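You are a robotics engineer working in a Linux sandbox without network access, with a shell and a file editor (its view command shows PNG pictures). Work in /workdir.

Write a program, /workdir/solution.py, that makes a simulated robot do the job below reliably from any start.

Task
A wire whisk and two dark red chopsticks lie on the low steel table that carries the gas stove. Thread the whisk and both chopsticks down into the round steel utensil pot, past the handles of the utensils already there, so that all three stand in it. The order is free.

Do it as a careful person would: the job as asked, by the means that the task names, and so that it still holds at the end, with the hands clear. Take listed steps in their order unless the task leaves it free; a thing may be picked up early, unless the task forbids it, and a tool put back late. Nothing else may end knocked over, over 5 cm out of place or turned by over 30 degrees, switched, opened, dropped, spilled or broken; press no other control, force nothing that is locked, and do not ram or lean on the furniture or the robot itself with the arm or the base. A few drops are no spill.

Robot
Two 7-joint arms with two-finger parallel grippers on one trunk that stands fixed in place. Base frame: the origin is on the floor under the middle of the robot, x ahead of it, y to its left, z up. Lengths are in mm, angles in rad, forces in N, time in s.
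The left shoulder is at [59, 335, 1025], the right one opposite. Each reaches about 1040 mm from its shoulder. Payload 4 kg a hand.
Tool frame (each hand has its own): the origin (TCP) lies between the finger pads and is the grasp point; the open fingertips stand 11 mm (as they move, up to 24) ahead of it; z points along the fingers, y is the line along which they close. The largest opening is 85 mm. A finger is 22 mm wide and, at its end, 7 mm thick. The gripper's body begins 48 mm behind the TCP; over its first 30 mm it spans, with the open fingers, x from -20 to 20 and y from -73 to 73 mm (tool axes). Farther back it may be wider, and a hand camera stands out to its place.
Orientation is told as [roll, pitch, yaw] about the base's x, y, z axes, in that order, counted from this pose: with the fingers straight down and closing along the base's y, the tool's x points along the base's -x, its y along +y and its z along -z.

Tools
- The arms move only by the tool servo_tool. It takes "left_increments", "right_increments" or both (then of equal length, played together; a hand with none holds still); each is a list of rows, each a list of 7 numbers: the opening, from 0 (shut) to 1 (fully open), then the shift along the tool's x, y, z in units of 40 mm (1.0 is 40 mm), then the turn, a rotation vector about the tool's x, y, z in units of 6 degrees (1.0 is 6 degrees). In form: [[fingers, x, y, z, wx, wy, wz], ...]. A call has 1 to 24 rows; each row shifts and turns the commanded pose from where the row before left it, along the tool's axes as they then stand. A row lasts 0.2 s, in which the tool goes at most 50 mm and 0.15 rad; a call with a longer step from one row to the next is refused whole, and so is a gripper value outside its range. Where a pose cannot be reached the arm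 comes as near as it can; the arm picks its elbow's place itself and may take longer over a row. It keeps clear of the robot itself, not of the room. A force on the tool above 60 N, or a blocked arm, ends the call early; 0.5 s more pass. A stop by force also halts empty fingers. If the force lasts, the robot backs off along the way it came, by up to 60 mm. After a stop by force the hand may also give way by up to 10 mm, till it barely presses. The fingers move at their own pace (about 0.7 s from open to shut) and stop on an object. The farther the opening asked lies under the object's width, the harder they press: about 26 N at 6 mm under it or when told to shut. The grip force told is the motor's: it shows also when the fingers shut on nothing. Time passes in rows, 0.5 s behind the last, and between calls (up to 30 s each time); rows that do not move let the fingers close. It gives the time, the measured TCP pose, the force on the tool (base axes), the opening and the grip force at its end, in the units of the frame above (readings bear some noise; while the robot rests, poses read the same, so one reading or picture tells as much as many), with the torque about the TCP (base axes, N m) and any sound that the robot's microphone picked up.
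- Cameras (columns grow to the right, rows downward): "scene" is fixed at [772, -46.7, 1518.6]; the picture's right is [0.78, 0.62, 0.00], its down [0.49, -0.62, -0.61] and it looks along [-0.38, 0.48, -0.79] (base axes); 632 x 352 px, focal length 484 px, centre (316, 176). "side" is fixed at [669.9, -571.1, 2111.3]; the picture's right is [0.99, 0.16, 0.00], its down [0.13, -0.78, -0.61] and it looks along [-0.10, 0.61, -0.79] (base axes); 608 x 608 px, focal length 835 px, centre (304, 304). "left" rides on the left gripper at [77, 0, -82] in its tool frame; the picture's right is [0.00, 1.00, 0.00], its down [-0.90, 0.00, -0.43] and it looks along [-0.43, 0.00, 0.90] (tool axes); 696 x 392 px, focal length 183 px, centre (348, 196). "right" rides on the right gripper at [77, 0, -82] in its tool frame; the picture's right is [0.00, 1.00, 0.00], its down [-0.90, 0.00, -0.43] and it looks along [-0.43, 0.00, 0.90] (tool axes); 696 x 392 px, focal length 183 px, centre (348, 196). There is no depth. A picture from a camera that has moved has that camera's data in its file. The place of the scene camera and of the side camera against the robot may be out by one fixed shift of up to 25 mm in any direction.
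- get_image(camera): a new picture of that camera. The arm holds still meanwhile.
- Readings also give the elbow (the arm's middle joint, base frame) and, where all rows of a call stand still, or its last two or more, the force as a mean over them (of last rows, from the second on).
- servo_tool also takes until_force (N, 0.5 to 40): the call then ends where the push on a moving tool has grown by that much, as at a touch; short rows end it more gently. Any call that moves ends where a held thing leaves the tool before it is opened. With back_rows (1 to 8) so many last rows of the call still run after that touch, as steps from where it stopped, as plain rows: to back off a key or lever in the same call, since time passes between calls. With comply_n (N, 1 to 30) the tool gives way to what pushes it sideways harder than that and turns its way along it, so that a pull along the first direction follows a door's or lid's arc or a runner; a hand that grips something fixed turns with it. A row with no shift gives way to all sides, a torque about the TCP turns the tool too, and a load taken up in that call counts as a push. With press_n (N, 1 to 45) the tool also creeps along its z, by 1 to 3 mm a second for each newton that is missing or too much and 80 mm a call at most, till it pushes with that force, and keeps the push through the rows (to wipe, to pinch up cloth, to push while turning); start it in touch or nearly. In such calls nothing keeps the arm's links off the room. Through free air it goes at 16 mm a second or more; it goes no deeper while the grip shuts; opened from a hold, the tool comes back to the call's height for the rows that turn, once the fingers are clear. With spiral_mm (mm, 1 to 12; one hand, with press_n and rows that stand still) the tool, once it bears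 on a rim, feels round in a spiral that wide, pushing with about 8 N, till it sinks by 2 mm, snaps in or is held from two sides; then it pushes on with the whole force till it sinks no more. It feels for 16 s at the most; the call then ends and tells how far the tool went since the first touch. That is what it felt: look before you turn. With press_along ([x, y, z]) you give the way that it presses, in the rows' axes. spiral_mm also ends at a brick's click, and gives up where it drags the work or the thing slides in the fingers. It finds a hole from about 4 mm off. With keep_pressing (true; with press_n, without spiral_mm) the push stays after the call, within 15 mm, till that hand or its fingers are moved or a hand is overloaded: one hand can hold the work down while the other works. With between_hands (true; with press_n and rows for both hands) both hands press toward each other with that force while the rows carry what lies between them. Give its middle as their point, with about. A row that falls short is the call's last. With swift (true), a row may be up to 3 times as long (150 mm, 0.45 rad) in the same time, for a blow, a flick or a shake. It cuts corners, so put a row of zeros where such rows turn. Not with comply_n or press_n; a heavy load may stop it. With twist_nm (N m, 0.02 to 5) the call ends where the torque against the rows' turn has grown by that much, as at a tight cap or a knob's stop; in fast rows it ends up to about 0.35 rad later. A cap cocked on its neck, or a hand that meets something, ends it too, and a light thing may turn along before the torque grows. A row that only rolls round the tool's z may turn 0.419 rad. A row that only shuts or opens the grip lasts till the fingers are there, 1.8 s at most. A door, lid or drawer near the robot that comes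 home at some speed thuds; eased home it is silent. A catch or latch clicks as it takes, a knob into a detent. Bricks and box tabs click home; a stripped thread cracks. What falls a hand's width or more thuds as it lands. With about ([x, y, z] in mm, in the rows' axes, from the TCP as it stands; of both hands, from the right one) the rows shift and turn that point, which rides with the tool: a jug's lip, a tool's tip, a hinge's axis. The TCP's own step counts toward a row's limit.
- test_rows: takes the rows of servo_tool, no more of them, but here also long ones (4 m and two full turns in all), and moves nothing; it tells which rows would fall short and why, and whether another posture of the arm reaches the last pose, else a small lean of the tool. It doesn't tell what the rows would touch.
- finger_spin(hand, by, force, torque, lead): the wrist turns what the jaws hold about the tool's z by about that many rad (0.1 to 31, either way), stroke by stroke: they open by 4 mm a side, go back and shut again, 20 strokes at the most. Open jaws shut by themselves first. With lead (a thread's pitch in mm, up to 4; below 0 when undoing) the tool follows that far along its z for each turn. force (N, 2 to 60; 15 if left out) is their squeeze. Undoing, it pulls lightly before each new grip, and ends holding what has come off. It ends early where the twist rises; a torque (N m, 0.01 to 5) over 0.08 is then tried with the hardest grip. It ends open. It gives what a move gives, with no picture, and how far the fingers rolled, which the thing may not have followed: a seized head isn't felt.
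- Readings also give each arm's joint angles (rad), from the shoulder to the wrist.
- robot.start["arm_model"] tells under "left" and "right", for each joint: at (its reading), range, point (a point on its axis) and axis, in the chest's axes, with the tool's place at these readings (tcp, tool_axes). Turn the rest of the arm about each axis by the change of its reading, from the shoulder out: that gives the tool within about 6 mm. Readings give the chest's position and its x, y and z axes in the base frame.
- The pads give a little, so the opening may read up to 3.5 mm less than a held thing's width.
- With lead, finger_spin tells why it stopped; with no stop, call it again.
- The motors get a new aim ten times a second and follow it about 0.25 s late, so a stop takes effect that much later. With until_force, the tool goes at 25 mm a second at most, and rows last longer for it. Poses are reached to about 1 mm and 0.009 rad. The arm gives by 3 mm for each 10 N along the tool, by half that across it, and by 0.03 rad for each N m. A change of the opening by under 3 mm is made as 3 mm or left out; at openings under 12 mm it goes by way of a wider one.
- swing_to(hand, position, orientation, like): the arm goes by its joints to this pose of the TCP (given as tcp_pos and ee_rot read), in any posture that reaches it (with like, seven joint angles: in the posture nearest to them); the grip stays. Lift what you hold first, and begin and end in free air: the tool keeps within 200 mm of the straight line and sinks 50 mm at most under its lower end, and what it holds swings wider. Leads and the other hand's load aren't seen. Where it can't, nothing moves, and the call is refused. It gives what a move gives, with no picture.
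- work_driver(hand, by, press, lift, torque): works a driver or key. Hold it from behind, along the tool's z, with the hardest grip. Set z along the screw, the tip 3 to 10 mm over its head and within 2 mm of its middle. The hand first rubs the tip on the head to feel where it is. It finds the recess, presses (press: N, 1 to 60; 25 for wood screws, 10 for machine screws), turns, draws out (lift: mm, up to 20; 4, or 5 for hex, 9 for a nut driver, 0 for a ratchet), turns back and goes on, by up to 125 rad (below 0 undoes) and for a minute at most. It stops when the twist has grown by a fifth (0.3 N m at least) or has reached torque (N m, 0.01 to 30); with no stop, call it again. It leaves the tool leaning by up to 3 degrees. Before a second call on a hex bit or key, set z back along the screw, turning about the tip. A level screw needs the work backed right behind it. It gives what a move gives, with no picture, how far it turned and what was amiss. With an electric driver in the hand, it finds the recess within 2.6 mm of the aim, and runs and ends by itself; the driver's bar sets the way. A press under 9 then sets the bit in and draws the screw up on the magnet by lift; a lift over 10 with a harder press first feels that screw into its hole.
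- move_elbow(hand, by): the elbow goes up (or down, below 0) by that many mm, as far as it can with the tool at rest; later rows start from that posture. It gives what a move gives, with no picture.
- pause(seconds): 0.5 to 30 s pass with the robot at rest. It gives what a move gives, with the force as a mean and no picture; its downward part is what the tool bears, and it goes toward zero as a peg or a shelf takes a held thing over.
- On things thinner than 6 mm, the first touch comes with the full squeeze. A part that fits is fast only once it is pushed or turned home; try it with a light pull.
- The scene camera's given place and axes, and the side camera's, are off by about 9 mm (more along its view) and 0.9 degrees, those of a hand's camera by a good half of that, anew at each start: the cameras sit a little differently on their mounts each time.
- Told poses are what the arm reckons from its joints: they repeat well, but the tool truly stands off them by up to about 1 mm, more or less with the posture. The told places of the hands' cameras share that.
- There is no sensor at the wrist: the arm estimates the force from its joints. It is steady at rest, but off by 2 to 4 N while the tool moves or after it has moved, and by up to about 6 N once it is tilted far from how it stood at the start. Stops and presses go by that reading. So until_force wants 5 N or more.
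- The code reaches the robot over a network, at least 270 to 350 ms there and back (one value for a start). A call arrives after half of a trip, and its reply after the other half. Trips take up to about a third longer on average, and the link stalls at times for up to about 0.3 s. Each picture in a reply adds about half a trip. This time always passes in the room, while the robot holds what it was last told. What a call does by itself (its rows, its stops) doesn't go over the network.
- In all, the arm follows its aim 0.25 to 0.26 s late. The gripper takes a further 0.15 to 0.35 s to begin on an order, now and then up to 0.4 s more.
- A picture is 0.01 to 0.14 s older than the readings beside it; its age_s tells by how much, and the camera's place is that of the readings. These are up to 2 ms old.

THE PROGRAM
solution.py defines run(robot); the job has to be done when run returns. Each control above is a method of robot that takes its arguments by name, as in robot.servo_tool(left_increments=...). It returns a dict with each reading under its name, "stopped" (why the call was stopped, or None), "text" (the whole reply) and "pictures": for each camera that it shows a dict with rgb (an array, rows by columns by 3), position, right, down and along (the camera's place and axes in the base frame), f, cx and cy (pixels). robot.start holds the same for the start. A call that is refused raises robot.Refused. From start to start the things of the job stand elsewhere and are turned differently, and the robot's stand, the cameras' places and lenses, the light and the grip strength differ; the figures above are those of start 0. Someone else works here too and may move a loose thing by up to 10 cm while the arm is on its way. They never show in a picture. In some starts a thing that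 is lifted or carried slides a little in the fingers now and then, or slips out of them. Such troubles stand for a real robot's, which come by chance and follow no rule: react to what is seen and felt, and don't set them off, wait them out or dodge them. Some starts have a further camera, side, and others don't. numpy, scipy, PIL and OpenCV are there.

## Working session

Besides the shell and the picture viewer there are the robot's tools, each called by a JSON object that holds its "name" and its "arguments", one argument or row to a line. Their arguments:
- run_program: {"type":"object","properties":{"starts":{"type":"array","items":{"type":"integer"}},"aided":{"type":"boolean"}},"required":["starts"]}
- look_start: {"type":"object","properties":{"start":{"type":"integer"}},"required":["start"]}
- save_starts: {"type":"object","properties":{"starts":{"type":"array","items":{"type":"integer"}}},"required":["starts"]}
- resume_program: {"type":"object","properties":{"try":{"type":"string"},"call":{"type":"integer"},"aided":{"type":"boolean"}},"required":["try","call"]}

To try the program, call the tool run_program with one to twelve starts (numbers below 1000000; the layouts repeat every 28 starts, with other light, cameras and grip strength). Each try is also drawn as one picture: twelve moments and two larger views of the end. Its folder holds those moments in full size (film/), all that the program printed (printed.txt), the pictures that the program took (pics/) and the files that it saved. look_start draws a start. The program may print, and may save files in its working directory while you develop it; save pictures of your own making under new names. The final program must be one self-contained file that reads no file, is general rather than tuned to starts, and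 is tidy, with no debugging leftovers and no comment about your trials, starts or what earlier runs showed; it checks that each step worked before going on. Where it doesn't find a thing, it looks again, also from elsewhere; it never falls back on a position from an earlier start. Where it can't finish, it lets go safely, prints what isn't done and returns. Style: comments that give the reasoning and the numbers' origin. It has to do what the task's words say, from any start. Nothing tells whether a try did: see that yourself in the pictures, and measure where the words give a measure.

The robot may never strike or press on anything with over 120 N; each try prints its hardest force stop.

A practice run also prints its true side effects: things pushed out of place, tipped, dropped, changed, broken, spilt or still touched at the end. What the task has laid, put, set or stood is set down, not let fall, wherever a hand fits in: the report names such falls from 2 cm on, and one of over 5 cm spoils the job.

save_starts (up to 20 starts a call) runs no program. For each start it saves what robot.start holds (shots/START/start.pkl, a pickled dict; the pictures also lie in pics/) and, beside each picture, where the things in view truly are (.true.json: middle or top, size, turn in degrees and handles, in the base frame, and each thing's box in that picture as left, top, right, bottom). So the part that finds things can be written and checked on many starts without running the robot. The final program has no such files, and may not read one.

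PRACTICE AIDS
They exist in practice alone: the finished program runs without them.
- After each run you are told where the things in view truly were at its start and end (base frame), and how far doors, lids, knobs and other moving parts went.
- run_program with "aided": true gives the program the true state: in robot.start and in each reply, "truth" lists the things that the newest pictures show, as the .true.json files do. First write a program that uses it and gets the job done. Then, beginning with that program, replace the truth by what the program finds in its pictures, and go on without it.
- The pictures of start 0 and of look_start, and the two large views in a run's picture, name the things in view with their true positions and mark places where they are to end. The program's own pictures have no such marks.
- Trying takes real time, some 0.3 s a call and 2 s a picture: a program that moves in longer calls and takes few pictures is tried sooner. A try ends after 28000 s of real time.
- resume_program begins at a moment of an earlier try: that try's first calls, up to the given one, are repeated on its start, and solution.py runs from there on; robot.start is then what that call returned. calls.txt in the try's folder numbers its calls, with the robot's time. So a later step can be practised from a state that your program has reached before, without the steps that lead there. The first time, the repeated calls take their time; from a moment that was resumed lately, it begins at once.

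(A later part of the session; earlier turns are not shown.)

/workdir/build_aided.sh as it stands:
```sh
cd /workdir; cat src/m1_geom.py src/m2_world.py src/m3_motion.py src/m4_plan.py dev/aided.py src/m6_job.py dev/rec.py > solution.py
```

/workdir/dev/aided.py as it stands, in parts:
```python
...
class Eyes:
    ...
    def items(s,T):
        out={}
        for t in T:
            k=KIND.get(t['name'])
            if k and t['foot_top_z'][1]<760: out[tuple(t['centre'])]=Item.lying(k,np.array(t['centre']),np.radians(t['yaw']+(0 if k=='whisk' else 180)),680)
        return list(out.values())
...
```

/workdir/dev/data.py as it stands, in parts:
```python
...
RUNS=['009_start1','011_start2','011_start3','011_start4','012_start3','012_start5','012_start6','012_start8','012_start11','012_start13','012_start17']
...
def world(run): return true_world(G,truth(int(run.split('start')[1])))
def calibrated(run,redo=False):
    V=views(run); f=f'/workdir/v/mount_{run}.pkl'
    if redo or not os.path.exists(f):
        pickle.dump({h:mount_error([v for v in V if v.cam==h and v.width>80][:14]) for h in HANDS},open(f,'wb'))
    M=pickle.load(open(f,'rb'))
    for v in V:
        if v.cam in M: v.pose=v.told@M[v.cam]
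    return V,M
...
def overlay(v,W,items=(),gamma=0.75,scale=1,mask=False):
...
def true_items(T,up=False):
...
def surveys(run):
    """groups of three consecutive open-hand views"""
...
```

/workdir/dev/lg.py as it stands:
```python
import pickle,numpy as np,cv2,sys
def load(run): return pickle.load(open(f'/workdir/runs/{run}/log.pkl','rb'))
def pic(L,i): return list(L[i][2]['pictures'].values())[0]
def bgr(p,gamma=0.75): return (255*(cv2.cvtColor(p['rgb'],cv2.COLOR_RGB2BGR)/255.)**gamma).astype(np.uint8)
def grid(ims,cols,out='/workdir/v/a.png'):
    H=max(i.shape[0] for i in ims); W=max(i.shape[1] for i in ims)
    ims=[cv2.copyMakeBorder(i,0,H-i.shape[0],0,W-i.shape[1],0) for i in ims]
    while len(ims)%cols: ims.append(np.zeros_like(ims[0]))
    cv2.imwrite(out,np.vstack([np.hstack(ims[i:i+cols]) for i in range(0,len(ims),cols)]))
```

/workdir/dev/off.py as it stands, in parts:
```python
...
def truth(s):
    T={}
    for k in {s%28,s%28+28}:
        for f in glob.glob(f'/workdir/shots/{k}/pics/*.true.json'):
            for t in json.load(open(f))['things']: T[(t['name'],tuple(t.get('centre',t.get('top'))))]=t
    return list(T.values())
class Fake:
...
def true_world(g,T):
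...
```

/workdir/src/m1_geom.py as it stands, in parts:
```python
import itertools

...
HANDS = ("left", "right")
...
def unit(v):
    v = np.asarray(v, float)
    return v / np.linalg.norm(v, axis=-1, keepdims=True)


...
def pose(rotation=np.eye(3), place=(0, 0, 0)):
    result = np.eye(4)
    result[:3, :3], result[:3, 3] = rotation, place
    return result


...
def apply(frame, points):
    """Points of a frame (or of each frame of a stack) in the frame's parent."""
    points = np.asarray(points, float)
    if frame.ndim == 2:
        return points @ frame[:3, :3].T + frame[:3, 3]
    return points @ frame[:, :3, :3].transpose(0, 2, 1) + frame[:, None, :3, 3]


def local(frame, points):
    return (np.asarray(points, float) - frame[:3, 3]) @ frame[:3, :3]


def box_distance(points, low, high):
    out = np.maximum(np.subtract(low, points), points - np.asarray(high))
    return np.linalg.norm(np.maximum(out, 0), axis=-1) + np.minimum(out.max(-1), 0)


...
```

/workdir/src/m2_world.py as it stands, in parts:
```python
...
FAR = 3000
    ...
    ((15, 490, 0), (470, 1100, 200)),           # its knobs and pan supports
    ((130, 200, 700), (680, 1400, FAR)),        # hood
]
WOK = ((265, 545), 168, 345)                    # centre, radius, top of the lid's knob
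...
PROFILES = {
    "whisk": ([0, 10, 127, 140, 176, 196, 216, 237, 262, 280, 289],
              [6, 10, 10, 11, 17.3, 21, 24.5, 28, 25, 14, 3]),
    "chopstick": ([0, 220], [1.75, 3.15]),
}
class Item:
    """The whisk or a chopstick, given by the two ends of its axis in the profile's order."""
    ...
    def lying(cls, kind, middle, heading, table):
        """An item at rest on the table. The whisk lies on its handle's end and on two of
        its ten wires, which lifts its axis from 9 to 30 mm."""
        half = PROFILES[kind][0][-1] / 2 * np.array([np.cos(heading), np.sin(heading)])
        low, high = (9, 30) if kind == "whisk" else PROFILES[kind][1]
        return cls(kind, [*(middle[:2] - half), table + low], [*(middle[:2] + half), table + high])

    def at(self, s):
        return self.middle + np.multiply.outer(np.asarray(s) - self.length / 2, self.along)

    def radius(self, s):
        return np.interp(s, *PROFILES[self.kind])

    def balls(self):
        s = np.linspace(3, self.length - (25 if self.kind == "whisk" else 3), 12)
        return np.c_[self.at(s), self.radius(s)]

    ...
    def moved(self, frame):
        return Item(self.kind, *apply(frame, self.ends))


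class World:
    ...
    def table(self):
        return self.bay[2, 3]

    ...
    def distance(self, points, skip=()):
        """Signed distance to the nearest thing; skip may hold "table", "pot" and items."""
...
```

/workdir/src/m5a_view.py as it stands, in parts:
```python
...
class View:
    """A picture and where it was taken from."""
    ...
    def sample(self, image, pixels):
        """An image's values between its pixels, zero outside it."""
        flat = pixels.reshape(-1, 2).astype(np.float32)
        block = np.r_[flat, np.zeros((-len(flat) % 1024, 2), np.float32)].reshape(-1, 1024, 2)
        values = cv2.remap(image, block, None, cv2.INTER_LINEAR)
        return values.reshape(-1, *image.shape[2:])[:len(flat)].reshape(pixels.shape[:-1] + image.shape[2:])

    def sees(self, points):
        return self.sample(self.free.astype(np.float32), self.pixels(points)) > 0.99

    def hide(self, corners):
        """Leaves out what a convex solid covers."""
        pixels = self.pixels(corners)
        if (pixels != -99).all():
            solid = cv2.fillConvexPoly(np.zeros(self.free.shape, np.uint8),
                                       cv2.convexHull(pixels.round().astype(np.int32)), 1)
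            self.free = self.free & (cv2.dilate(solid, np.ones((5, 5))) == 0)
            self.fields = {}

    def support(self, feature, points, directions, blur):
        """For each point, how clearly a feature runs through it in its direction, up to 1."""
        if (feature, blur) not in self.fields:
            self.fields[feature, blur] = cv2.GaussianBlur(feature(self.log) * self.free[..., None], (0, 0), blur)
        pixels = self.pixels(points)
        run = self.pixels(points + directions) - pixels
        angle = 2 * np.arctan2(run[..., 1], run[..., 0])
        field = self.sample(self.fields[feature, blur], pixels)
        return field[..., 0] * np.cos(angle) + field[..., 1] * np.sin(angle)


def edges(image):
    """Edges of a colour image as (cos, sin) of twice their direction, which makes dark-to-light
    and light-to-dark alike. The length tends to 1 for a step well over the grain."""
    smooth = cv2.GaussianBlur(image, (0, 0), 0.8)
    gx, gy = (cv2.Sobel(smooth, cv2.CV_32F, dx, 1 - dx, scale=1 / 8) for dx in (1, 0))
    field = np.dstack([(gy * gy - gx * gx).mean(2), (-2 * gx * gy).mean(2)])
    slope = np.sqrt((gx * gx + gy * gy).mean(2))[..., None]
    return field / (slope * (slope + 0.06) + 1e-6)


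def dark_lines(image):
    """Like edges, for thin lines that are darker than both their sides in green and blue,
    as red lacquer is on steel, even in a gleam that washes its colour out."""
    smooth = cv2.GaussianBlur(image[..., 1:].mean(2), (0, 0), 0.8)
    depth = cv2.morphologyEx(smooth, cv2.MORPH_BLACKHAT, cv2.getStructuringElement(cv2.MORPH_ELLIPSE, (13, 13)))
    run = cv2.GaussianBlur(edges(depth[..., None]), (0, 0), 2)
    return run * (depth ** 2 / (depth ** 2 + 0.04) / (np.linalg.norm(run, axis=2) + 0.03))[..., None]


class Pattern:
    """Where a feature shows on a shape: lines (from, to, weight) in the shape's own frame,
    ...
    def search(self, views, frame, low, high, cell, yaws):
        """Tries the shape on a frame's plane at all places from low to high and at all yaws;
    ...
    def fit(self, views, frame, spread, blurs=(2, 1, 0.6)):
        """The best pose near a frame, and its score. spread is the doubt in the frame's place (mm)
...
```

View /workdir/v/a.png

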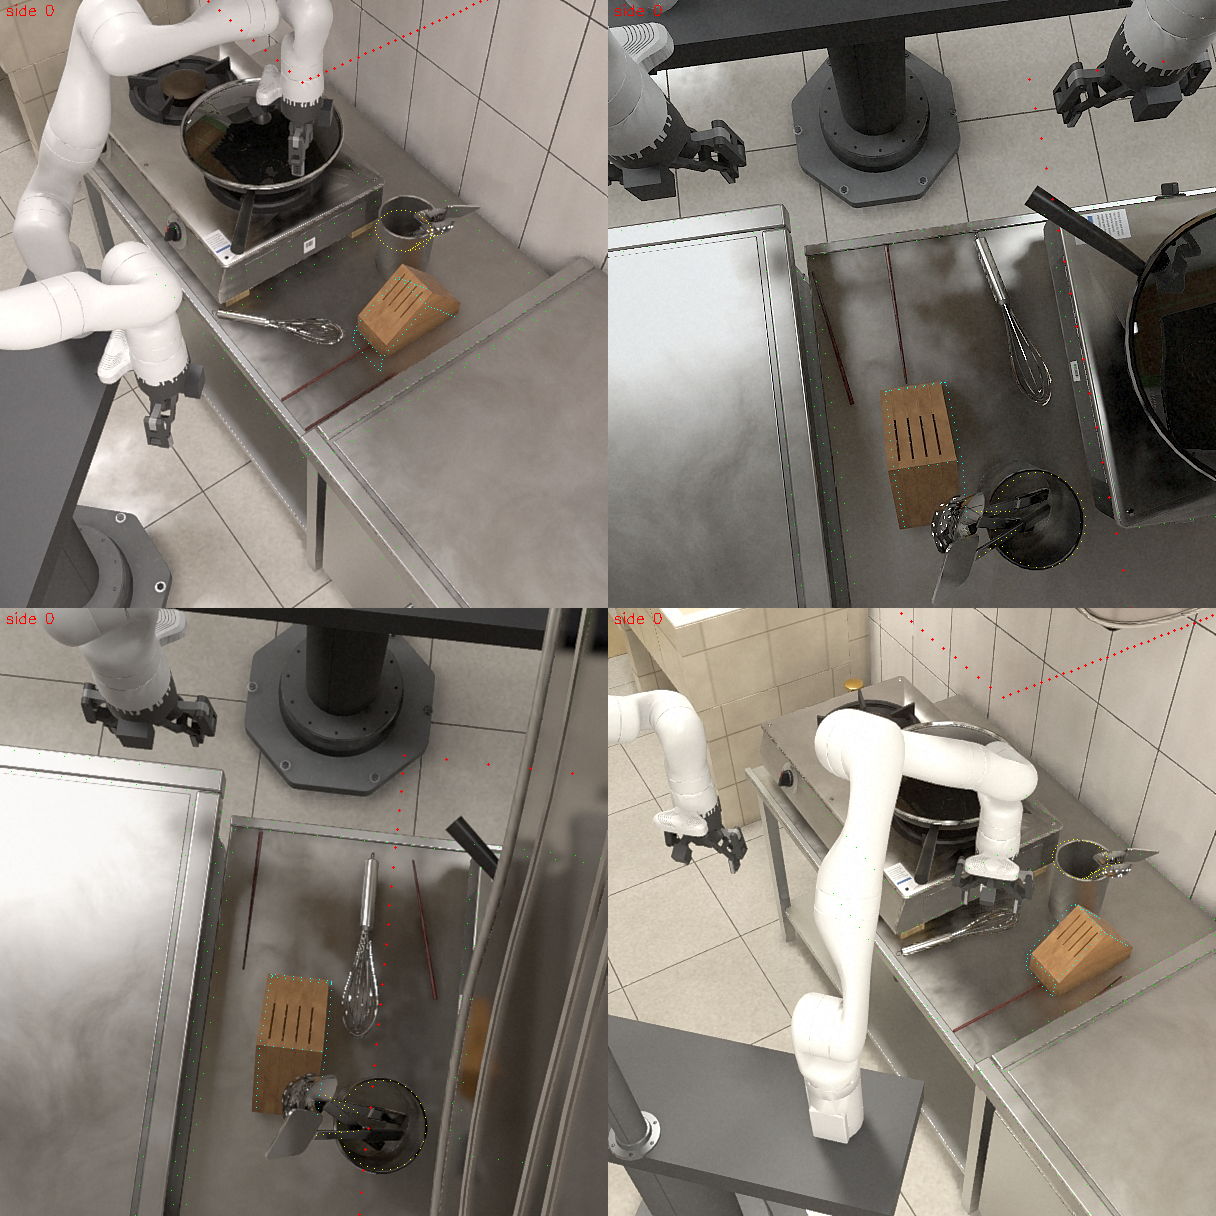

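```bash
cd /workdir/dev; cat > t_h2.py <<'E'
from data import *
def ray(s,px,axis,val):
    st=Fake(s).start; W=true_world(G,truth(s)); v=View(st['pictures']['side'])
    P=np.linalg.inv(W.bay)@v.pose; d=P[:3,:3]@np.r_[(np.array(px)-v.centre)/v.focal,1]
    return (P[:3,3]+d*(val-P[axis,3])/d[axis]).round()
for px in ((468,8),(500,20),(600,12)): print([ray(17,px,0,x).tolist() for x in (680,620,560)])
for y in (260,300,340): print(y,[ray(5,px,1,y).tolist() for px in ((550,0),(520,200),(490,310),(465,400),(440,600))])
ims=[]
for s in range(40):
    st=Fake(s).start; W=true_world(G,truth(s))
    for c in ('side','scene'):
        if c not in st['pictures']: continue
        v=View(st['pictures'][c]); v.cam=c; v.i=s
        if v.sees(apply(W.bay,[[550,400,760],[400,350,900],[600,700,750]])).any(): print(s,c,local(W.bay,v.pose[:3,3]).round()); ims.append(cv2.resize(overlay(v,None),None,fx=.5,fy=.5))
grid(ims[:8],4)
E
python3 t_h2.py
```

```text
[[680.0, 640.0, 452.0], [620.0, 579.0, 499.0], [560.0, 518.0, 546.0]]
[[680.0, 540.0, 472.0], [620.0, 484.0, 518.0], [560.0, 428.0, 565.0]]
[[680.0, 301.0, 605.0], [620.0, 256.0, 645.0], [560.0, 212.0, 685.0]]
260 [[92.0, 260.0, 852.0], [198.0, 260.0, 815.0], [254.0, 260.0, 756.0], [309.0, 260.0, 695.0], [450.0, 260.0, 662.0]]
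300 [[-2.0, 300.0, 694.0], [142.0, 300.0, 644.0], [219.0, 300.0, 562.0], [294.0, 300.0, 479.0], [487.0, 300.0, 434.0]]
340 [[-96.0, 340.0, 535.0], [87.0, 340.0, 472.0], [183.0, 340.0, 369.0], [278.0, 340.0, 263.0], [523.0, 340.0, 206.0]]
21 side [ 475. -133. 1634.]
```

View /workdir/v/a.png

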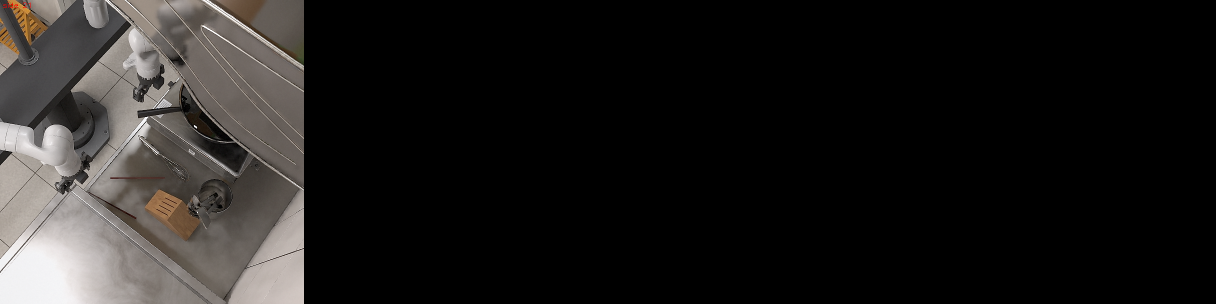

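```bash
cd /workdir/dev; cat > t_h3.py <<'E'
from data import *
def ray(s,px,axis,val):
    st=Fake(s).start; W=true_world(G,truth(s)); v=View(st['pictures']['side'])
    P=np.linalg.inv(W.bay)@v.pose; d=P[:3,:3]@np.r_[(np.array(px)-v.centre)/v.focal,1]
    return (P[:3,3]+d*(val-P[axis,3])/d[axis]).round()
for y in (200,220,240,260):
    print(y,'s5 ',[ray(5,px,1,y)[::2].tolist() for px in ((550,0),(520,200),(490,310),(465,400),(440,600))])
    print(y,'s21',[ray(21,px,1,y)[::2].tolist() for px in ((215,0),(280,90),(350,170),(400,245),(480,305),(600,380))])
    print(y,'s17',[ray(17,px,1,y)[::2].tolist() for px in ((468,8),(500,20),(600,12))])
E
python3 t_h3.py
```

```text
200 s5  [[233.0, 1089.0], [281.0, 1073.0], [307.0, 1046.0], [332.0, 1018.0], [396.0, 1003.0]]
200 s21 [[119.0, 1046.0], [188.0, 975.0], [272.0, 918.0], [342.0, 836.0], [444.0, 827.0], [580.0, 846.0]]
200 s17 [[248.0, 792.0], [317.0, 752.0], [544.0, 696.0]]
220 s5  [[186.0, 1010.0], [254.0, 987.0], [289.0, 949.0], [324.0, 910.0], [414.0, 889.0]]
220 s21 [[98.0, 1010.0], [171.0, 935.0], [260.0, 875.0], [334.0, 788.0], [443.0, 779.0], [586.0, 798.0]]
220 s17 [[268.0, 776.0], [339.0, 735.0], [571.0, 678.0]]
240 s5  [[139.0, 931.0], [226.0, 901.0], [271.0, 852.0], [316.0, 803.0], [432.0, 775.0]]
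240 s21 [[77.0, 975.0], [153.0, 895.0], [248.0, 832.0], [326.0, 740.0], [441.0, 730.0], [592.0, 751.0]]
240 s17 [[288.0, 761.0], [360.0, 719.0], [598.0, 660.0]]
260 s5  [[92.0, 852.0], [198.0, 815.0], [254.0, 756.0], [309.0, 695.0], [450.0, 662.0]]
260 s21 [[55.0, 940.0], [136.0, 856.0], [236.0, 789.0], [318.0, 692.0], [439.0, 682.0], [599.0, 703.0]]
260 s17 [[307.0, 745.0], [381.0, 703.0], [625.0, 642.0]]
```

```bash
cd /workdir; python3 - <<'E'
s=open('src/m2_world.py').read()
s=s.replace("    ((130, 200, 700), (680, 1400, FAR)),        # hood\n","    ((230, 235, 695), (680, 1400, FAR)),        # hood, in two steps\n    ((40, 235, 800), (680, 1400, FAR)),\n")
open('src/m2_world.py','w').write(s)
s=open('src/m5a_view.py').read()
a=s.index('    def hide(self, corners):'); b=s.index('    def support(')
s=s[:a]+'''    def only(self, free):
        """A copy that leaves out all other pixels."""
        view = copy.copy(self)
        view.free, view.fields = self.free & free, {}
        return view

    def without(self, points, margin=2):
        """A copy that leaves out the outline round some points."""
        pixels = self.pixels(points)
        pixels = pixels[(pixels != -99).all(1)].round().astype(np.int32)
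        cover = np.zeros(self.free.shape, np.uint8)
        if len(pixels):
            cv2.fillConvexPoly(cover, cv2.convexHull(pixels), 1)
        return self.only(cv2.dilate(cover, np.ones((2 * margin + 1,) * 2)) == 0)

'''+s[b:]
open('src/m5a_view.py','w').write(s)
s=open('src/m1_geom.py').read()
s=s.replace('import itertools','import copy\nimport itertools')
open('src/m1_geom.py','w').write(s)
E
cat > src/m5c_items.py <<'E'


# ---------------------------------------------------------------- finding the items

def lengthwise(item, stations, share, beside, weight):
    """Lines along an item, at a share of its radius plus some mm to the side (along y)."""
    points = item.at(stations) + np.outer(item.radius(stations) * share + beside, Y)
    return [(a, b, weight) for a, b in zip(points, points[1:])]


def crosswise(item, s, weight):
    return [(item.at(s) - Y * item.radius(s), item.at(s) + Y * item.radius(s), weight)]


def lying_pattern(kind):
    """A chopstick is a dark line that goes no farther. The whisk is filled with edges that run
    along it, its handle's gleams and its wires, and has bare table round it."""
    item = Item.lying(kind, np.zeros(2), 0, 0)
    if kind == "chopstick":
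        return Pattern(dark_lines, 5, [line for stations, weight in (([0, 220], 1), ([-12, -2], -1), ([222, 232], -1))
                                       for line in lengthwise(item, stations, 0, 0, weight)])
    handle, wires = [12, 125], [140, 176, 216, 237, 262, 280]
    lines = crosswise(item, 10, 2) + crosswise(item, 128, 2) + crosswise(item, 284, 2)
    for side in (-1, 1):
        lines += lengthwise(item, handle, side, 0, 1) + lengthwise(item, wires, side, 0, 1)
        lines += lengthwise(item, wires, side * 0.45, 0, 0.6)
        lines += lengthwise(item, handle + wires, side, side * 14, -0.6)
        lines += lengthwise(item, [-25, -6], side, 0, -1) + lengthwise(item, [298, 315], 0, side * 10, -1)
    return Pattern(edges, 10, lines)


LYING = {kind: lying_pattern(kind) for kind in PROFILES}
FLOOR = ((19, 7), (675, 378))       # the bay's bare table


def table_only(view, world):
    """The view without the pixels whose rays miss the bay's table."""
    rows, columns = np.mgrid[0.5:view.free.shape[0]:2, 0.5:view.free.shape[1]:2]
    rays = np.dstack([(np.dstack([columns, rows]) - view.centre) / view.focal, np.ones(rows.shape)])
    rays, place = rays @ view.pose[:3, :3].T, view.pose[:3, 3]
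    per_mm = rays / np.minimum(rays[..., 2:], -1e-3)
    foot = place + per_mm * (world.table + 10 - place[2])
    free = box_distance(local(world.bay, foot)[..., :2], *FLOOR) < 0
    for height in range(0, int(place[2] - world.table - 50), 15):
        free[free] = world.distance(foot[free] + per_mm[free] * height, world.lying) > 0
    return view.only(cv2.resize(free.astype(np.uint8), view.free.shape[::-1], interpolation=cv2.INTER_NEAREST) > 0)


def item_at(kind, frame):
    return Item.lying(kind, np.zeros(2), 0, 0).moved(frame)
E
cd dev; cat > t_i.py <<'E'
from data import *
def cmp(it,T):
    T=[t for t in T if t.kind==it.kind]
    if not T: return 'FALSE'
    t=min(T,key=lambda t:np.linalg.norm(t.middle-it.middle)); d=it.middle-t.middle
    if np.linalg.norm(d)>40: return 'FALSE'
    a=np.degrees(np.arcsin(np.cross(t.along,it.along)[2]))*np.sign(t.along@it.along)
    return 'al %5.1f lat %5.1f ang %5.1f%s'%(d@t.along,np.cross(t.along,d)[2],a,' flip' if t.along@it.along<0 and t.kind=='whisk' else '')
if __name__=='__main__':
  for run in sys.argv[1:] or RUNS:
    W=world(run); W.lying=[]
    for S in surveys(run)[1:]:
        t0=time.time(); T=true_items(sum([v.truth for v in S],[])); vs=[table_only(v,W) for v in S]
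        out=[]
        for kind,n in (('whisk',1),('chopstick',3)):
            P=LYING[kind]
            for k in range(n):
                F,sc=P.search(vs,W.bay,(20,5),(600,375),4 if kind=='whisk' else 3,np.arange(0,360,4) if kind=='whisk' else np.arange(0,180,1.5))
                f,s=P.fit(vs,F[np.argmax(sc)],(5,2,0,0,0,1.5)); it=item_at(kind,f)
                out.append('%s %.2f/%.2f %s'%(kind[:2],sc.max(),s,cmp(it,T)))
                if s<.15: break
                b=it.balls(); vs=[v.without(np.concatenate([b[:,:3]+d*(b[:,3:]+2) for d in (X,-X,Y,-Y)])) for v in vs]
        print(run,S[0].i,len(S),''.join(sorted(t.kind[0] for t in T)),' | '.join(out),'%.1fs'%(time.time()-t0),flush=True)
E
python3 t_i.py 009_start1 011_start2 011_start3 011_start4 012_start3 012_start5 > /tmp/a.txt & python3 t_i.py 012_start6 012_start8 012_start11 012_start13 012_start17; wait; cat /tmp/a.txt
```

```text
Traceback (most recent call last):
  File "/workdir/dev/t_i.py", line 18, in <module>
    F,sc=P.search(vs,W.bay,(20,5),(600,375),4 if kind=='whisk' else 3,np.arange(0,360,4) if kind=='whisk' else np.arange(0,180,1.5))
         ~~~~~~~~^^^^^^^^^^^^^^^^^^^^^^^^^^^^^^^^^^^^^^^^^^^^^^^^^^^^^^^^^^^^^^^^^^^^^^^^^^^^^^^^^^^^^^^^^^^^^^^^^^^^^^^^^^^^^^^^^^^
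  File "sol", line 798, in search
  File "sol", line 760, in dark_lines
  File "sol", line 750, in edges
numpy.exceptions.AxisError: axis 2 is out of bounds for array of dimension 2
Traceback (most recent call last):
  File "/workdir/dev/t_i.py", line 18, in <module>
    F,sc=P.search(vs,W.bay,(20,5),(600,375),4 if kind=='whisk' else 3,np.arange(0,360,4) if kind=='whisk' else np.arange(0,180,1.5))
         ~~~~~~~~^^^^^^^^^^^^^^^^^^^^^^^^^^^^^^^^^^^^^^^^^^^^^^^^^^^^^^^^^^^^^^^^^^^^^^^^^^^^^^^^^^^^^^^^^^^^^^^^^^^^^^^^^^^^^^^^^^^
  File "sol", line 798, in search
  File "sol", line 760, in dark_lines
  File "sol", line 750, in edges
numpy.exceptions.AxisError: axis 2 is out of bounds for array of dimension 2
```

```bash
cd /workdir; python3 - <<'E'
s=open('src/m5a_view.py').read()
s=s.replace("gx, gy = (cv2.Sobel(smooth, cv2.CV_32F, dx, 1 - dx, scale=1 / 8) for dx in (1, 0))","gx, gy = (np.atleast_3d(cv2.Sobel(smooth, cv2.CV_32F, dx, 1 - dx, scale=1 / 8)) for dx in (1, 0))").replace("edges(depth[..., None])","edges(depth)")
open('src/m5a_view.py','w').write(s)
E
cd dev; python3 t_i.py 009_start1 011_start2 011_start3 011_start4 012_start3 012_start5 > /tmp/a.txt & python3 t_i.py 012_start6 012_start8 012_start11 012_start13 012_start17; wait; cat /tmp/a.txt
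```

```text
012_start6 66 3 ccw wh 0.21/0.22 al  -7.7 lat  -4.6 ang   1.9 | ch 0.60/0.68 al  -0.1 lat  -3.5 ang   0.3 | ch 0.24/0.30 al   4.9 lat  -4.4 ang   0.7 | ch 0.16/0.82 FALSE 2.6s
012_start6 86 3 ccw wh 0.24/0.27 al  -0.8 lat   1.2 ang  -0.6 | ch 0.60/0.69 al   1.0 lat  -3.5 ang   0.3 | ch 0.23/0.29 al  -4.7 lat  -2.1 ang  -0.6 | ch 0.19/1.02 FALSE 2.6s
012_start6 115 3 ccw wh 0.22/0.26 al   0.6 lat   1.1 ang  -0.5 | ch 0.61/0.69 al  -0.1 lat  -3.4 ang   0.3 | ch 0.25/0.31 al  -3.4 lat  -2.1 ang  -0.5 | ch 0.19/0.93 FALSE 2.6s
012_start6 159 3 cc wh 0.19/0.18 FALSE | ch 0.23/0.30 al  -1.7 lat  -2.2 ang  -0.4 | ch 0.16/1.06 FALSE | ch 0.06/0.33 FALSE 2.6s
012_start6 181 3 cc wh 0.17/0.19 FALSE | ch 0.23/0.29 al  -3.8 lat  -2.4 ang  -0.4 | ch 0.20/1.02 FALSE | ch 0.08/0.46 FALSE 2.6s
012_start6 223 3 c wh 0.12/0.10 FALSE | ch 0.25/0.31 al  -3.0 lat  -2.1 ang  -0.4 | ch 0.21/0.86 FALSE | ch 0.08/0.45 FALSE 2.5s
012_start6 246 3 c wh 0.13/0.12 FALSE | ch 0.28/0.34 al   1.3 lat  -2.2 ang   0.4 | ch 0.19/1.00 FALSE | ch 0.09/0.52 FALSE 2.6s
012_start6 290 3  wh 0.12/0.12 FALSE | ch 0.22/0.92 FALSE | ch 0.07/0.44 FALSE | ch 0.07/0.17 FALSE 2.6s
012_start8 67 3 ccw wh 0.24/0.28 al   1.0 lat  -0.3 ang  -1.4 | ch 0.57/0.64 al  -0.4 lat  -1.2 ang   0.5 | ch 0.46/0.53 al  -0.1 lat   0.4 ang  -0.1 | ch 0.12/0.29 FALSE 2.5s
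012_start8 94 3 ccw wh 0.24/0.30 al   0.8 lat   3.2 ang  -2.2 | ch 0.57/0.65 al  -0.3 lat  -1.1 ang   0.5 | ch 0.45/0.53 al  -0.1 lat   0.1 ang  -0.1 | ch 0.11/0.30 FALSE 2.5s
012_start8 121 3 ccw wh 0.19/0.25 al  -1.7 lat  -3.5 ang   2.9 | ch 0.69/0.78 al  -0.2 lat  -1.3 ang   0.3 | ch 0.63/0.76 al  -0.3 lat   0.6 ang   0.1 | ch 0.17/0.85 FALSE 2.5s
012_start8 157 3 cc wh 0.16/0.21 FALSE | ch 0.64/0.77 al  -0.8 lat   0.7 ang   0.1 | ch 0.13/0.72 FALSE | ch 0.10/0.38 FALSE 2.5s
012_start8 198 3 c wh 0.16/0.15 FALSE | ch 0.69/0.78 al  -0.8 lat  -1.4 ang   0.3 | ch 0.18/0.97 FALSE | ch 0.10/0.24 FALSE 2.5s
012_start8 225 3 c wh 0.15/0.18 FALSE | ch 0.13/0.69 FALSE | ch 0.07/0.43 FALSE | ch 0.07/0.28 FALSE 2.5s
012_start8 266 3  wh 0.12/0.11 FALSE | ch 0.20/0.97 FALSE | ch 0.09/0.30 FALSE | ch 0.07/0.10 FALSE 2.5s
012_start11 63 3 ccw wh 0.24/0.31 al  -6.6 lat  -5.1 ang   2.9 | ch 0.69/0.78 al   1.1 lat  -0.8 ang   0.6 | ch 0.67/0.77 al  -2.4 lat  -0.1 ang   0.0 | ch 0.28/1.04 FALSE 2.1s
012_start11 108 3 cc wh 0.17/0.19 FALSE | ch 0.67/0.77 al  -1.6 lat  -0.3 ang  -0.1 | ch 0.25/1.08 FALSE | ch 0.09/0.48 FALSE 2.1s
012_start11 147 3 c wh 0.18/0.17 FALSE | ch 0.23/1.10 FALSE | ch 0.05/0.38 FALSE | ch 0.04/0.30 FALSE 2.1s
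012_start11 170 3 c wh 0.16/0.15 FALSE | ch 0.68/0.77 al   0.9 lat  -0.3 ang  -0.1 | ch 0.28/1.03 FALSE | ch 0.12/0.21 FALSE 2.1s
012_start11 211 3  wh 0.12/0.13 FALSE | ch 0.28/1.09 FALSE | ch 0.11/0.58 FALSE | ch 0.09/0.21 FALSE 2.1s
012_start13 66 3 ccw wh 0.18/0.18 FALSE | ch 0.69/0.78 al  -1.4 lat  -0.9 ang   0.0 | ch 0.32/0.34 FALSE | ch 0.28/0.33 FALSE 2.1s
012_start13 110 3 cc wh 0.17/0.19 FALSE | ch 0.68/0.78 al  -0.9 lat  -1.2 ang  -0.0 | ch 0.16/1.40 FALSE | ch 0.11/0.27 FALSE 2.2s
012_start13 149 3 c wh 0.18/0.19 FALSE | ch 0.20/1.20 FALSE | ch 0.10/0.13 FALSE 1.8s
012_start13 172 3 c wh 0.17/0.16 FALSE | ch 0.21/1.46 FALSE | ch 0.15/0.28 FALSE | ch 0.14/0.37 FALSE 2.1s
012_start13 215 3  wh 0.10/0.15 FALSE | ch 0.18/1.17 FALSE | ch 0.11/0.16 FALSE | ch 0.10/0.13 FALSE 2.1s
012_start17 50 3 ccw wh 0.23/0.31 al  -8.0 lat   0.7 ang   3.4 | ch 0.74/0.80 al   0.1 lat  -1.2 ang   0.2 | ch 0.60/0.67 al  -0.1 lat  -1.9 ang  -0.2 | ch 0.15/1.13 FALSE 2.2s
012_start17 91 3 cc wh 0.17/0.17 FALSE | ch 0.56/0.64 al  -0.6 lat  -2.0 ang  -0.4 | ch 0.21/0.28 al  -4.1 lat  -5.2 ang  -2.1 | ch 0.18/1.09 FALSE 2.2s
012_start17 138 3 c wh 0.17/0.16 FALSE | ch 0.34/0.74 al  -4.0 lat  -0.6 ang   1.3 | ch 0.15/1.04 FALSE | ch 0.10/0.22 FALSE 2.1s
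012_start17 164 3 c wh 0.16/0.18 FALSE | ch 0.18/1.04 FALSE | ch 0.10/0.19 FALSE | ch 0.08/0.57 FALSE 2.1s
012_start17 210 3  wh 0.12/0.11 FALSE | ch 0.16/1.08 FALSE | ch 0.12/0.30 FALSE | ch 0.08/0.12 FALSE 2.1s
009_start1 66 3 ccw wh 0.20/0.26 al  -2.0 lat  -2.4 ang   0.7 | ch 0.74/0.84 al   0.0 lat  -2.7 ang   1.3 | ch 0.65/0.78 al  -2.3 lat  -2.7 ang   0.2 | ch 0.34/1.09 FALSE 2.6s
009_start1 90 3 ccw wh 0.28/0.35 al   0.6 lat  -4.6 ang   1.8 | ch 0.68/0.85 al  -4.7 lat  -2.2 ang  -0.0 | ch 0.45/0.61 al  -2.8 lat  -3.0 ang   0.1 | ch 0.37/0.85 FALSE 2.6s
009_start1 130 2 ccw wh 0.18/0.23 FALSE | ch 0.55/0.63 al   0.5 lat  -1.6 ang  -0.1 | ch 0.11/0.14 FALSE 1.6s
009_start1 169 3 cw wh 0.16/0.21 FALSE | ch 0.39/1.26 FALSE | ch 0.20/0.29 FALSE | ch 0.14/0.51 FALSE 2.6s
009_start1 193 3 cw wh 0.18/0.18 FALSE | ch 0.37/1.32 FALSE | ch 0.23/0.26 FALSE | ch 0.20/0.32 FALSE 2.6s
009_start1 222 3 cw wh 0.13/0.15 FALSE | ch 0.42/0.46 FALSE | ch 0.38/1.19 FALSE | ch 0.21/0.23 FALSE 2.5s
011_start2 65 3 ccw wh 0.21/0.24 al  -3.0 lat  -1.0 ang  -0.1 | ch 0.68/0.76 al  -2.5 lat   0.5 ang  -0.3 | ch 0.56/0.61 al   0.2 lat  -1.1 ang  -0.2 | ch 0.14/1.05 FALSE 2.5s
011_start2 111 3 cc wh 0.18/0.15 FALSE | ch 0.59/0.66 al   0.5 lat  -1.3 ang  -0.0 | ch 0.12/1.03 FALSE | ch 0.05/0.43 FALSE 2.5s
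011_start2 153 3 c wh 0.13/0.17 FALSE | ch 0.13/0.89 FALSE | ch 0.11/0.25 FALSE | ch 0.07/0.11 FALSE 2.5s
011_start2 194 3  wh 0.11/0.16 FALSE | ch 0.16/1.08 FALSE | ch 0.09/0.31 FALSE | ch 0.07/0.43 FALSE 2.5s
011_start3 58 3 ccw wh 0.21/0.25 al  -4.1 lat  -3.0 ang  -0.3 | ch 0.71/0.80 al  -1.8 lat  -0.4 ang   0.0 | ch 0.68/0.75 al  -5.4 lat  -1.9 ang  -0.0 | ch 0.25/1.23 FALSE 2.5s
011_start3 95 3 cc wh 0.18/0.20 FALSE | ch 0.70/0.78 al  -1.8 lat  -1.7 ang  -0.3 | ch 0.24/1.26 FALSE | ch 0.14/0.70 FALSE 2.5s
011_start3 134 3 c wh 0.18/0.20 FALSE | ch 0.27/1.28 FALSE | ch 0.11/0.33 al   3.3 lat  34.6 ang  -6.8 | ch 0.10/0.71 FALSE 2.5s
011_start4 68 3 ccw wh 0.19/0.18 FALSE | ch 0.44/0.50 al  -1.6 lat  -0.5 ang   0.1 | ch 0.24/0.31 FALSE | ch 0.17/0.56 FALSE 2.5s
011_start4 115 3 cc wh 0.18/0.18 FALSE | ch 0.66/0.78 al  -1.4 lat   0.7 ang  -0.1 | ch 0.13/0.91 FALSE | ch 0.05/0.15 FALSE 2.5s
011_start4 157 3 c wh 0.15/0.15 FALSE | ch 0.14/0.79 FALSE | ch 0.07/0.17 FALSE | ch 0.05/0.56 FALSE 2.3s
011_start4 202 3  wh 0.12/0.12 FALSE | ch 0.16/0.92 FALSE | ch 0.07/0.22 FALSE | ch 0.05/0.08 FALSE 2.1s
012_start3 58 3 ccw wh 0.23/0.28 al   0.5 lat  -1.8 ang  -0.9 | ch 0.71/0.81 al  -2.2 lat  -0.7 ang  -0.2 | ch 0.68/0.78 al  -1.7 lat  -2.4 ang  -0.4 | ch 0.26/1.10 FALSE 2.1s
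012_start3 88 3 ccw wh 0.23/0.27 al   0.3 lat   0.3 ang   2.1 | ch 0.71/0.80 al  -2.0 lat  -0.6 ang  -0.3 | ch 0.67/0.77 al  -1.0 lat  -2.4 ang  -0.4 | ch 0.29/1.21 FALSE 2.1s
012_start3 125 3 cc wh 0.18/0.23 FALSE | ch 0.67/0.77 al  -1.3 lat  -2.4 ang  -0.5 | ch 0.27/1.23 FALSE | ch 0.11/0.56 FALSE 2.1s
012_start3 168 2 c wh 0.23/0.22 FALSE | ch 0.10/0.18 al   0.4 lat  31.6 ang  -6.7 | ch 0.09/0.78 FALSE | ch 0.08/0.13 FALSE 1.5s
012_start3 191 3 c wh 0.19/0.21 FALSE | ch 0.24/1.27 FALSE | ch 0.12/0.63 FALSE | ch 0.09/0.29 FALSE 2.1s
012_start3 235 2  wh 0.15/0.13 FALSE | ch 0.15/0.91 FALSE | ch 0.11/0.20 FALSE | ch 0.08/0.11 FALSE 1.5s
012_start5 64 3 ccw wh 0.22/0.24 al  -0.6 lat  -0.4 ang   1.6 | ch 0.72/0.81 al  -4.0 lat  -0.7 ang   0.1 | ch 0.44/0.51 al  -0.5 lat   2.5 ang  -0.6 | ch 0.23/0.83 FALSE 2.1s
012_start5 106 3 cc wh 0.17/0.19 FALSE | ch 0.46/0.52 al   0.1 lat   2.6 ang  -0.5 | ch 0.20/0.79 FALSE | ch 0.07/0.36 FALSE 2.0s
012_start5 149 3 c wh 0.18/0.22 FALSE | ch 0.24/0.91 FALSE | ch 0.07/0.11 FALSE 1.8s
012_start5 176 3 c wh 0.14/0.16 FALSE | ch 0.20/0.71 FALSE | ch 0.14/0.24 FALSE | ch 0.09/0.41 FALSE 2.1s
012_start5 219 3  wh 0.12/0.11 FALSE | ch 0.23/0.89 FALSE | ch 0.09/0.38 FALSE | ch 0.10/0.18 FALSE 2.1s
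```

```bash
cd /workdir/dev; cat > t_f.py <<'E'
from data import *
def ground(frame, xs, ys, z): return apply(frame, np.stack(np.broadcast_arrays(xs[:, None], ys, z), -1))
ims=[]
for run,k in (('012_start6',1),('012_start13',1),('011_start4',1),('009_start1',3)):
    W=world(run); W.lying=[]; S=[table_only(v,W) for v in surveys(run)[k]]
    g=ground(W.bay,np.arange(520,0,-2),np.arange(390,-10,-2),3); F=0;D=0;n=0
    row=[]
    for v in S:
        seen=v.sees(g)[...,None]; L=v.sample(v.log,v.pixels(g))
        row.append((255*(v.sample(v.rgb,v.pixels(g))[...,::-1]*(.3+.7*seen)/255.)**.6).astype(np.uint8))
        F=F+edges(L)*seen; D=D+dark_lines(L)*seen; n=n+seen
    while len(row)<3: row.append(row[0]*0)
    for A in (F,D): row.append(cv2.applyColorMap((255*np.clip(np.linalg.norm(A/np.maximum(n,1),axis=2),0,1)).astype(np.uint8),cv2.COLORMAP_JET))
    R=0
    for v in S:
        seen=v.sees(g); L=cv2.GaussianBlur(v.sample(v.log,v.pixels(g)),(0,0),.8)
        R=R+cv2.morphologyEx(L[...,0]-L[...,1],cv2.MORPH_TOPHAT,np.ones((9,9)))*seen
    row.append(cv2.applyColorMap((255*np.clip(R/np.maximum(n[...,0],1)/.4,0,1)).astype(np.uint8),cv2.COLORMAP_JET))
    ims+=row
grid(ims,6)
E
python3 t_f.py
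```

```text
(no output)
```

View /workdir/v/a.png

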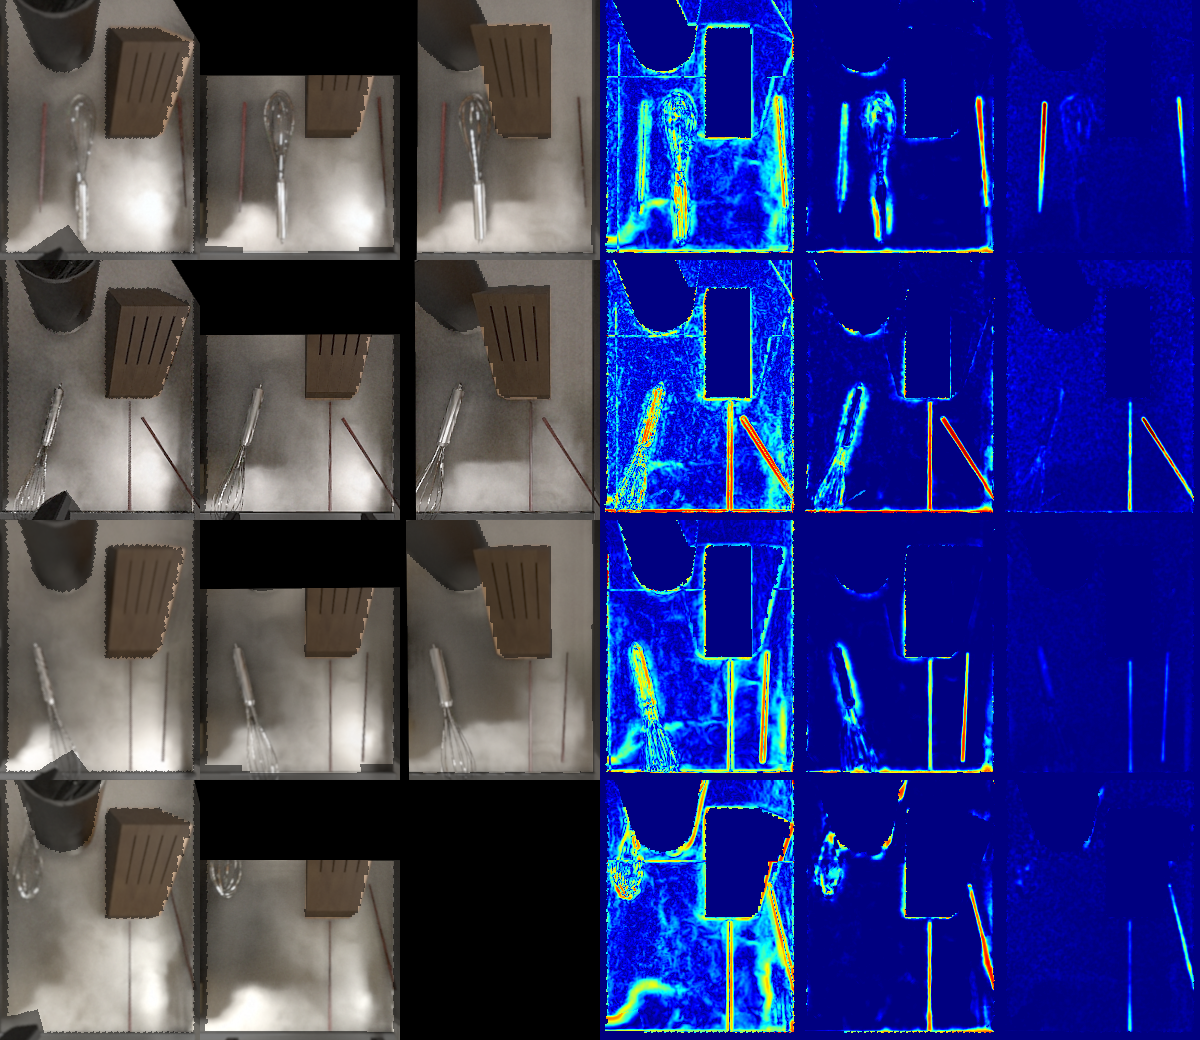

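```bash
cd /workdir/dev; cat > t_m.py <<'E'
from data import *
def hp_edges(L): return edges(L-cv2.GaussianBlur(L,(0,0),4))
acc={}
cols=[]
for run in RUNS:
    V,M=calibrated(run); W=world(run)
    for v in V:
        if v.cam not in HANDS or v.i<30 or not v.truth: continue
        near=v.width<80
        if near and abs(v.width-62)>2 and abs(v.width-20)>2: continue
        for it in true_items(v.truth):
            if near and (it.kind=='whisk')!=(v.width>40): continue
            if not near and local(W.bay,v.pose[:3,3])[2]>400: continue
            s=np.arange(-30,it.length+30,1.); y=np.arange(-45,46,1.)
            g=it.at(s)[None]+y[:,None,None]*unit(np.cross(Z,it.along))
            seen=v.sees(g)[...,None]; L=v.sample(v.log,v.pixels(g))
            d=np.broadcast_to(it.along,g.shape)
            A=np.dstack([v.support(edges,g,d,.3),v.support(hp_edges,g,d,.3),L-np.median(L,0)])
            a=acc.setdefault((it.kind,near),[0,0]); a[0]=a[0]+A*seen; a[1]=a[1]+seen
ims=[]
for k,(A,n) in sorted(acc.items()):
    A=A/np.maximum(n,1); print(k,n.max())
    for im in (A[...,0],A[...,1]): ims.append(cv2.applyColorMap((np.clip(im/1.4+.5,0,1)*255).astype(np.uint8),cv2.COLORMAP_JET))
    ims.append((np.clip(A[...,:1:-1]*.8+.5,0,1)*255).astype(np.uint8))
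    if k[0]!='whisk': print(A[45,40:240:40,2:].round(2))
grid([cv2.resize(i,None,fx=1.5,fy=1.5) for i in ims],3)
E
python3 t_m.py
```

```text
('chopstick', False) 318
[[-0.34 -0.5  -0.51]
 [-0.39 -0.57 -0.58]
 [-0.43 -0.66 -0.69]
 [-0.49 -0.74 -0.77]
 [-0.45 -0.71 -0.74]]
('chopstick', True) 32
[[-0.27 -0.58 -0.6 ]
 [-0.3  -0.68 -0.7 ]
 [-0.35 -0.76 -0.79]
 [-0.32 -0.74 -0.75]
 [-0.37 -0.81 -0.81]]
('whisk', False) 108
('whisk', True) 16
```

View /workdir/v/a.png

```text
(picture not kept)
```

```bash
cd /workdir; cat src/m5a_view.py | sed -n 1,75p; cat src/m5c_items.py | head -5
```

```text
# ---------------------------------------------------------------- pictures

def finger_mask(shape, width):
    """True where a hand camera sees past its own fingers. Their outline was read from pictures,
    in px from the middle column, shut and open; it has 10 px to spare for the mount's error."""
    shut = np.array([(-5, 204), (32, 204), (52, 250), (115, 275), (260, 392), (-5, 392)])
    wide = np.array([(62, 222), (102, 222), (160, 285), (228, 295), (320, 392), (50, 392)])
    outline = shut + (wide - shut) * min(width / FULL_OPENING, 1)
    mask = np.ones(shape, np.uint8)
    for side in (-1, 1):
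        cv2.fillPoly(mask, [(outline * [side, 1] + [shape[1] / 2, 0]).astype(np.int32)], 0)
    mask[335:] = 0      # the palm
    return mask > 0


class View:
    """A picture and where it was taken from."""

    def __init__(self, picture, width=None):
        self.rgb = np.asarray(picture["rgb"], np.uint8)
        self.told = pose(axes(picture["along"], np.array(picture["right"])), picture["position"])
        self.pose = self.told
        self.focal, self.centre = picture["f"], np.array([picture["cx"], picture["cy"]]) - 0.5
        shape = self.rgb.shape[:2]
        self.free = np.ones(shape, bool) if width is None else finger_mask(shape, width)
        # On the logarithm, an edge in the shade counts as much as one in the light.
        self.log = np.log(self.rgb.astype(np.float32) + 12)
        self.fields = {}

    def pixels(self, points):
        seen = local(self.pose, points)
        depth = np.where(seen[..., 2:] > 20, seen[..., 2:], np.nan)
        return np.nan_to_num(seen[..., :2] / depth * self.focal + self.centre, nan=-99)

    def sample(self, image, pixels):
        """An image's values between its pixels, zero outside it."""
        flat = pixels.reshape(-1, 2).astype(np.float32)
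        block = np.r_[flat, np.zeros((-len(flat) % 1024, 2), np.float32)].reshape(-1, 1024, 2)
        values = cv2.remap(image, block, None, cv2.INTER_LINEAR)
        return values.reshape(-1, *image.shape[2:])[:len(flat)].reshape(pixels.shape[:-1] + image.shape[2:])

    def sees(self, points):
        return self.sample(self.free.astype(np.float32), self.pixels(points)) > 0.99

    def only(self, free):
        """A copy that leaves out all other pixels."""
        view = copy.copy(self)
        view.free, view.fields = self.free & free, {}
        return view

    def without(self, points, margin=2):
        """A copy that leaves out the outline round some points."""
        pixels = self.pixels(points)
        pixels = pixels[(pixels != -99).all(1)].round().astype(np.int32)
        cover = np.zeros(self.free.shape, np.uint8)
        if len(pixels):
            cv2.fillConvexPoly(cover, cv2.convexHull(pixels), 1)
        return self.only(cv2.dilate(cover, np.ones((2 * margin + 1,) * 2)) == 0)

    def support(self, feature, points, directions, blur):
        """For each point, how clearly a feature runs through it in its direction, up to 1."""
        if (feature, blur) not in self.fields:
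            self.fields[feature, blur] = cv2.GaussianBlur(feature(self.log) * self.free[..., None], (0, 0), blur)
        pixels = self.pixels(points)
        run = self.pixels(points + directions) - pixels
        angle = 2 * np.arctan2(run[..., 1], run[..., 0])
        field = self.sample(self.fields[feature, blur], pixels)
        return field[..., 0] * np.cos(angle) + field[..., 1] * np.sin(angle)


def edges(image):
    """Edges of a colour image as (cos, sin) of twice their direction, which makes dark-to-light
    and light-to-dark alike. The length tends to 1 for a step well over the grain."""


# ---------------------------------------------------------------- finding the items

def lengthwise(item, stations, share, beside, weight):
```

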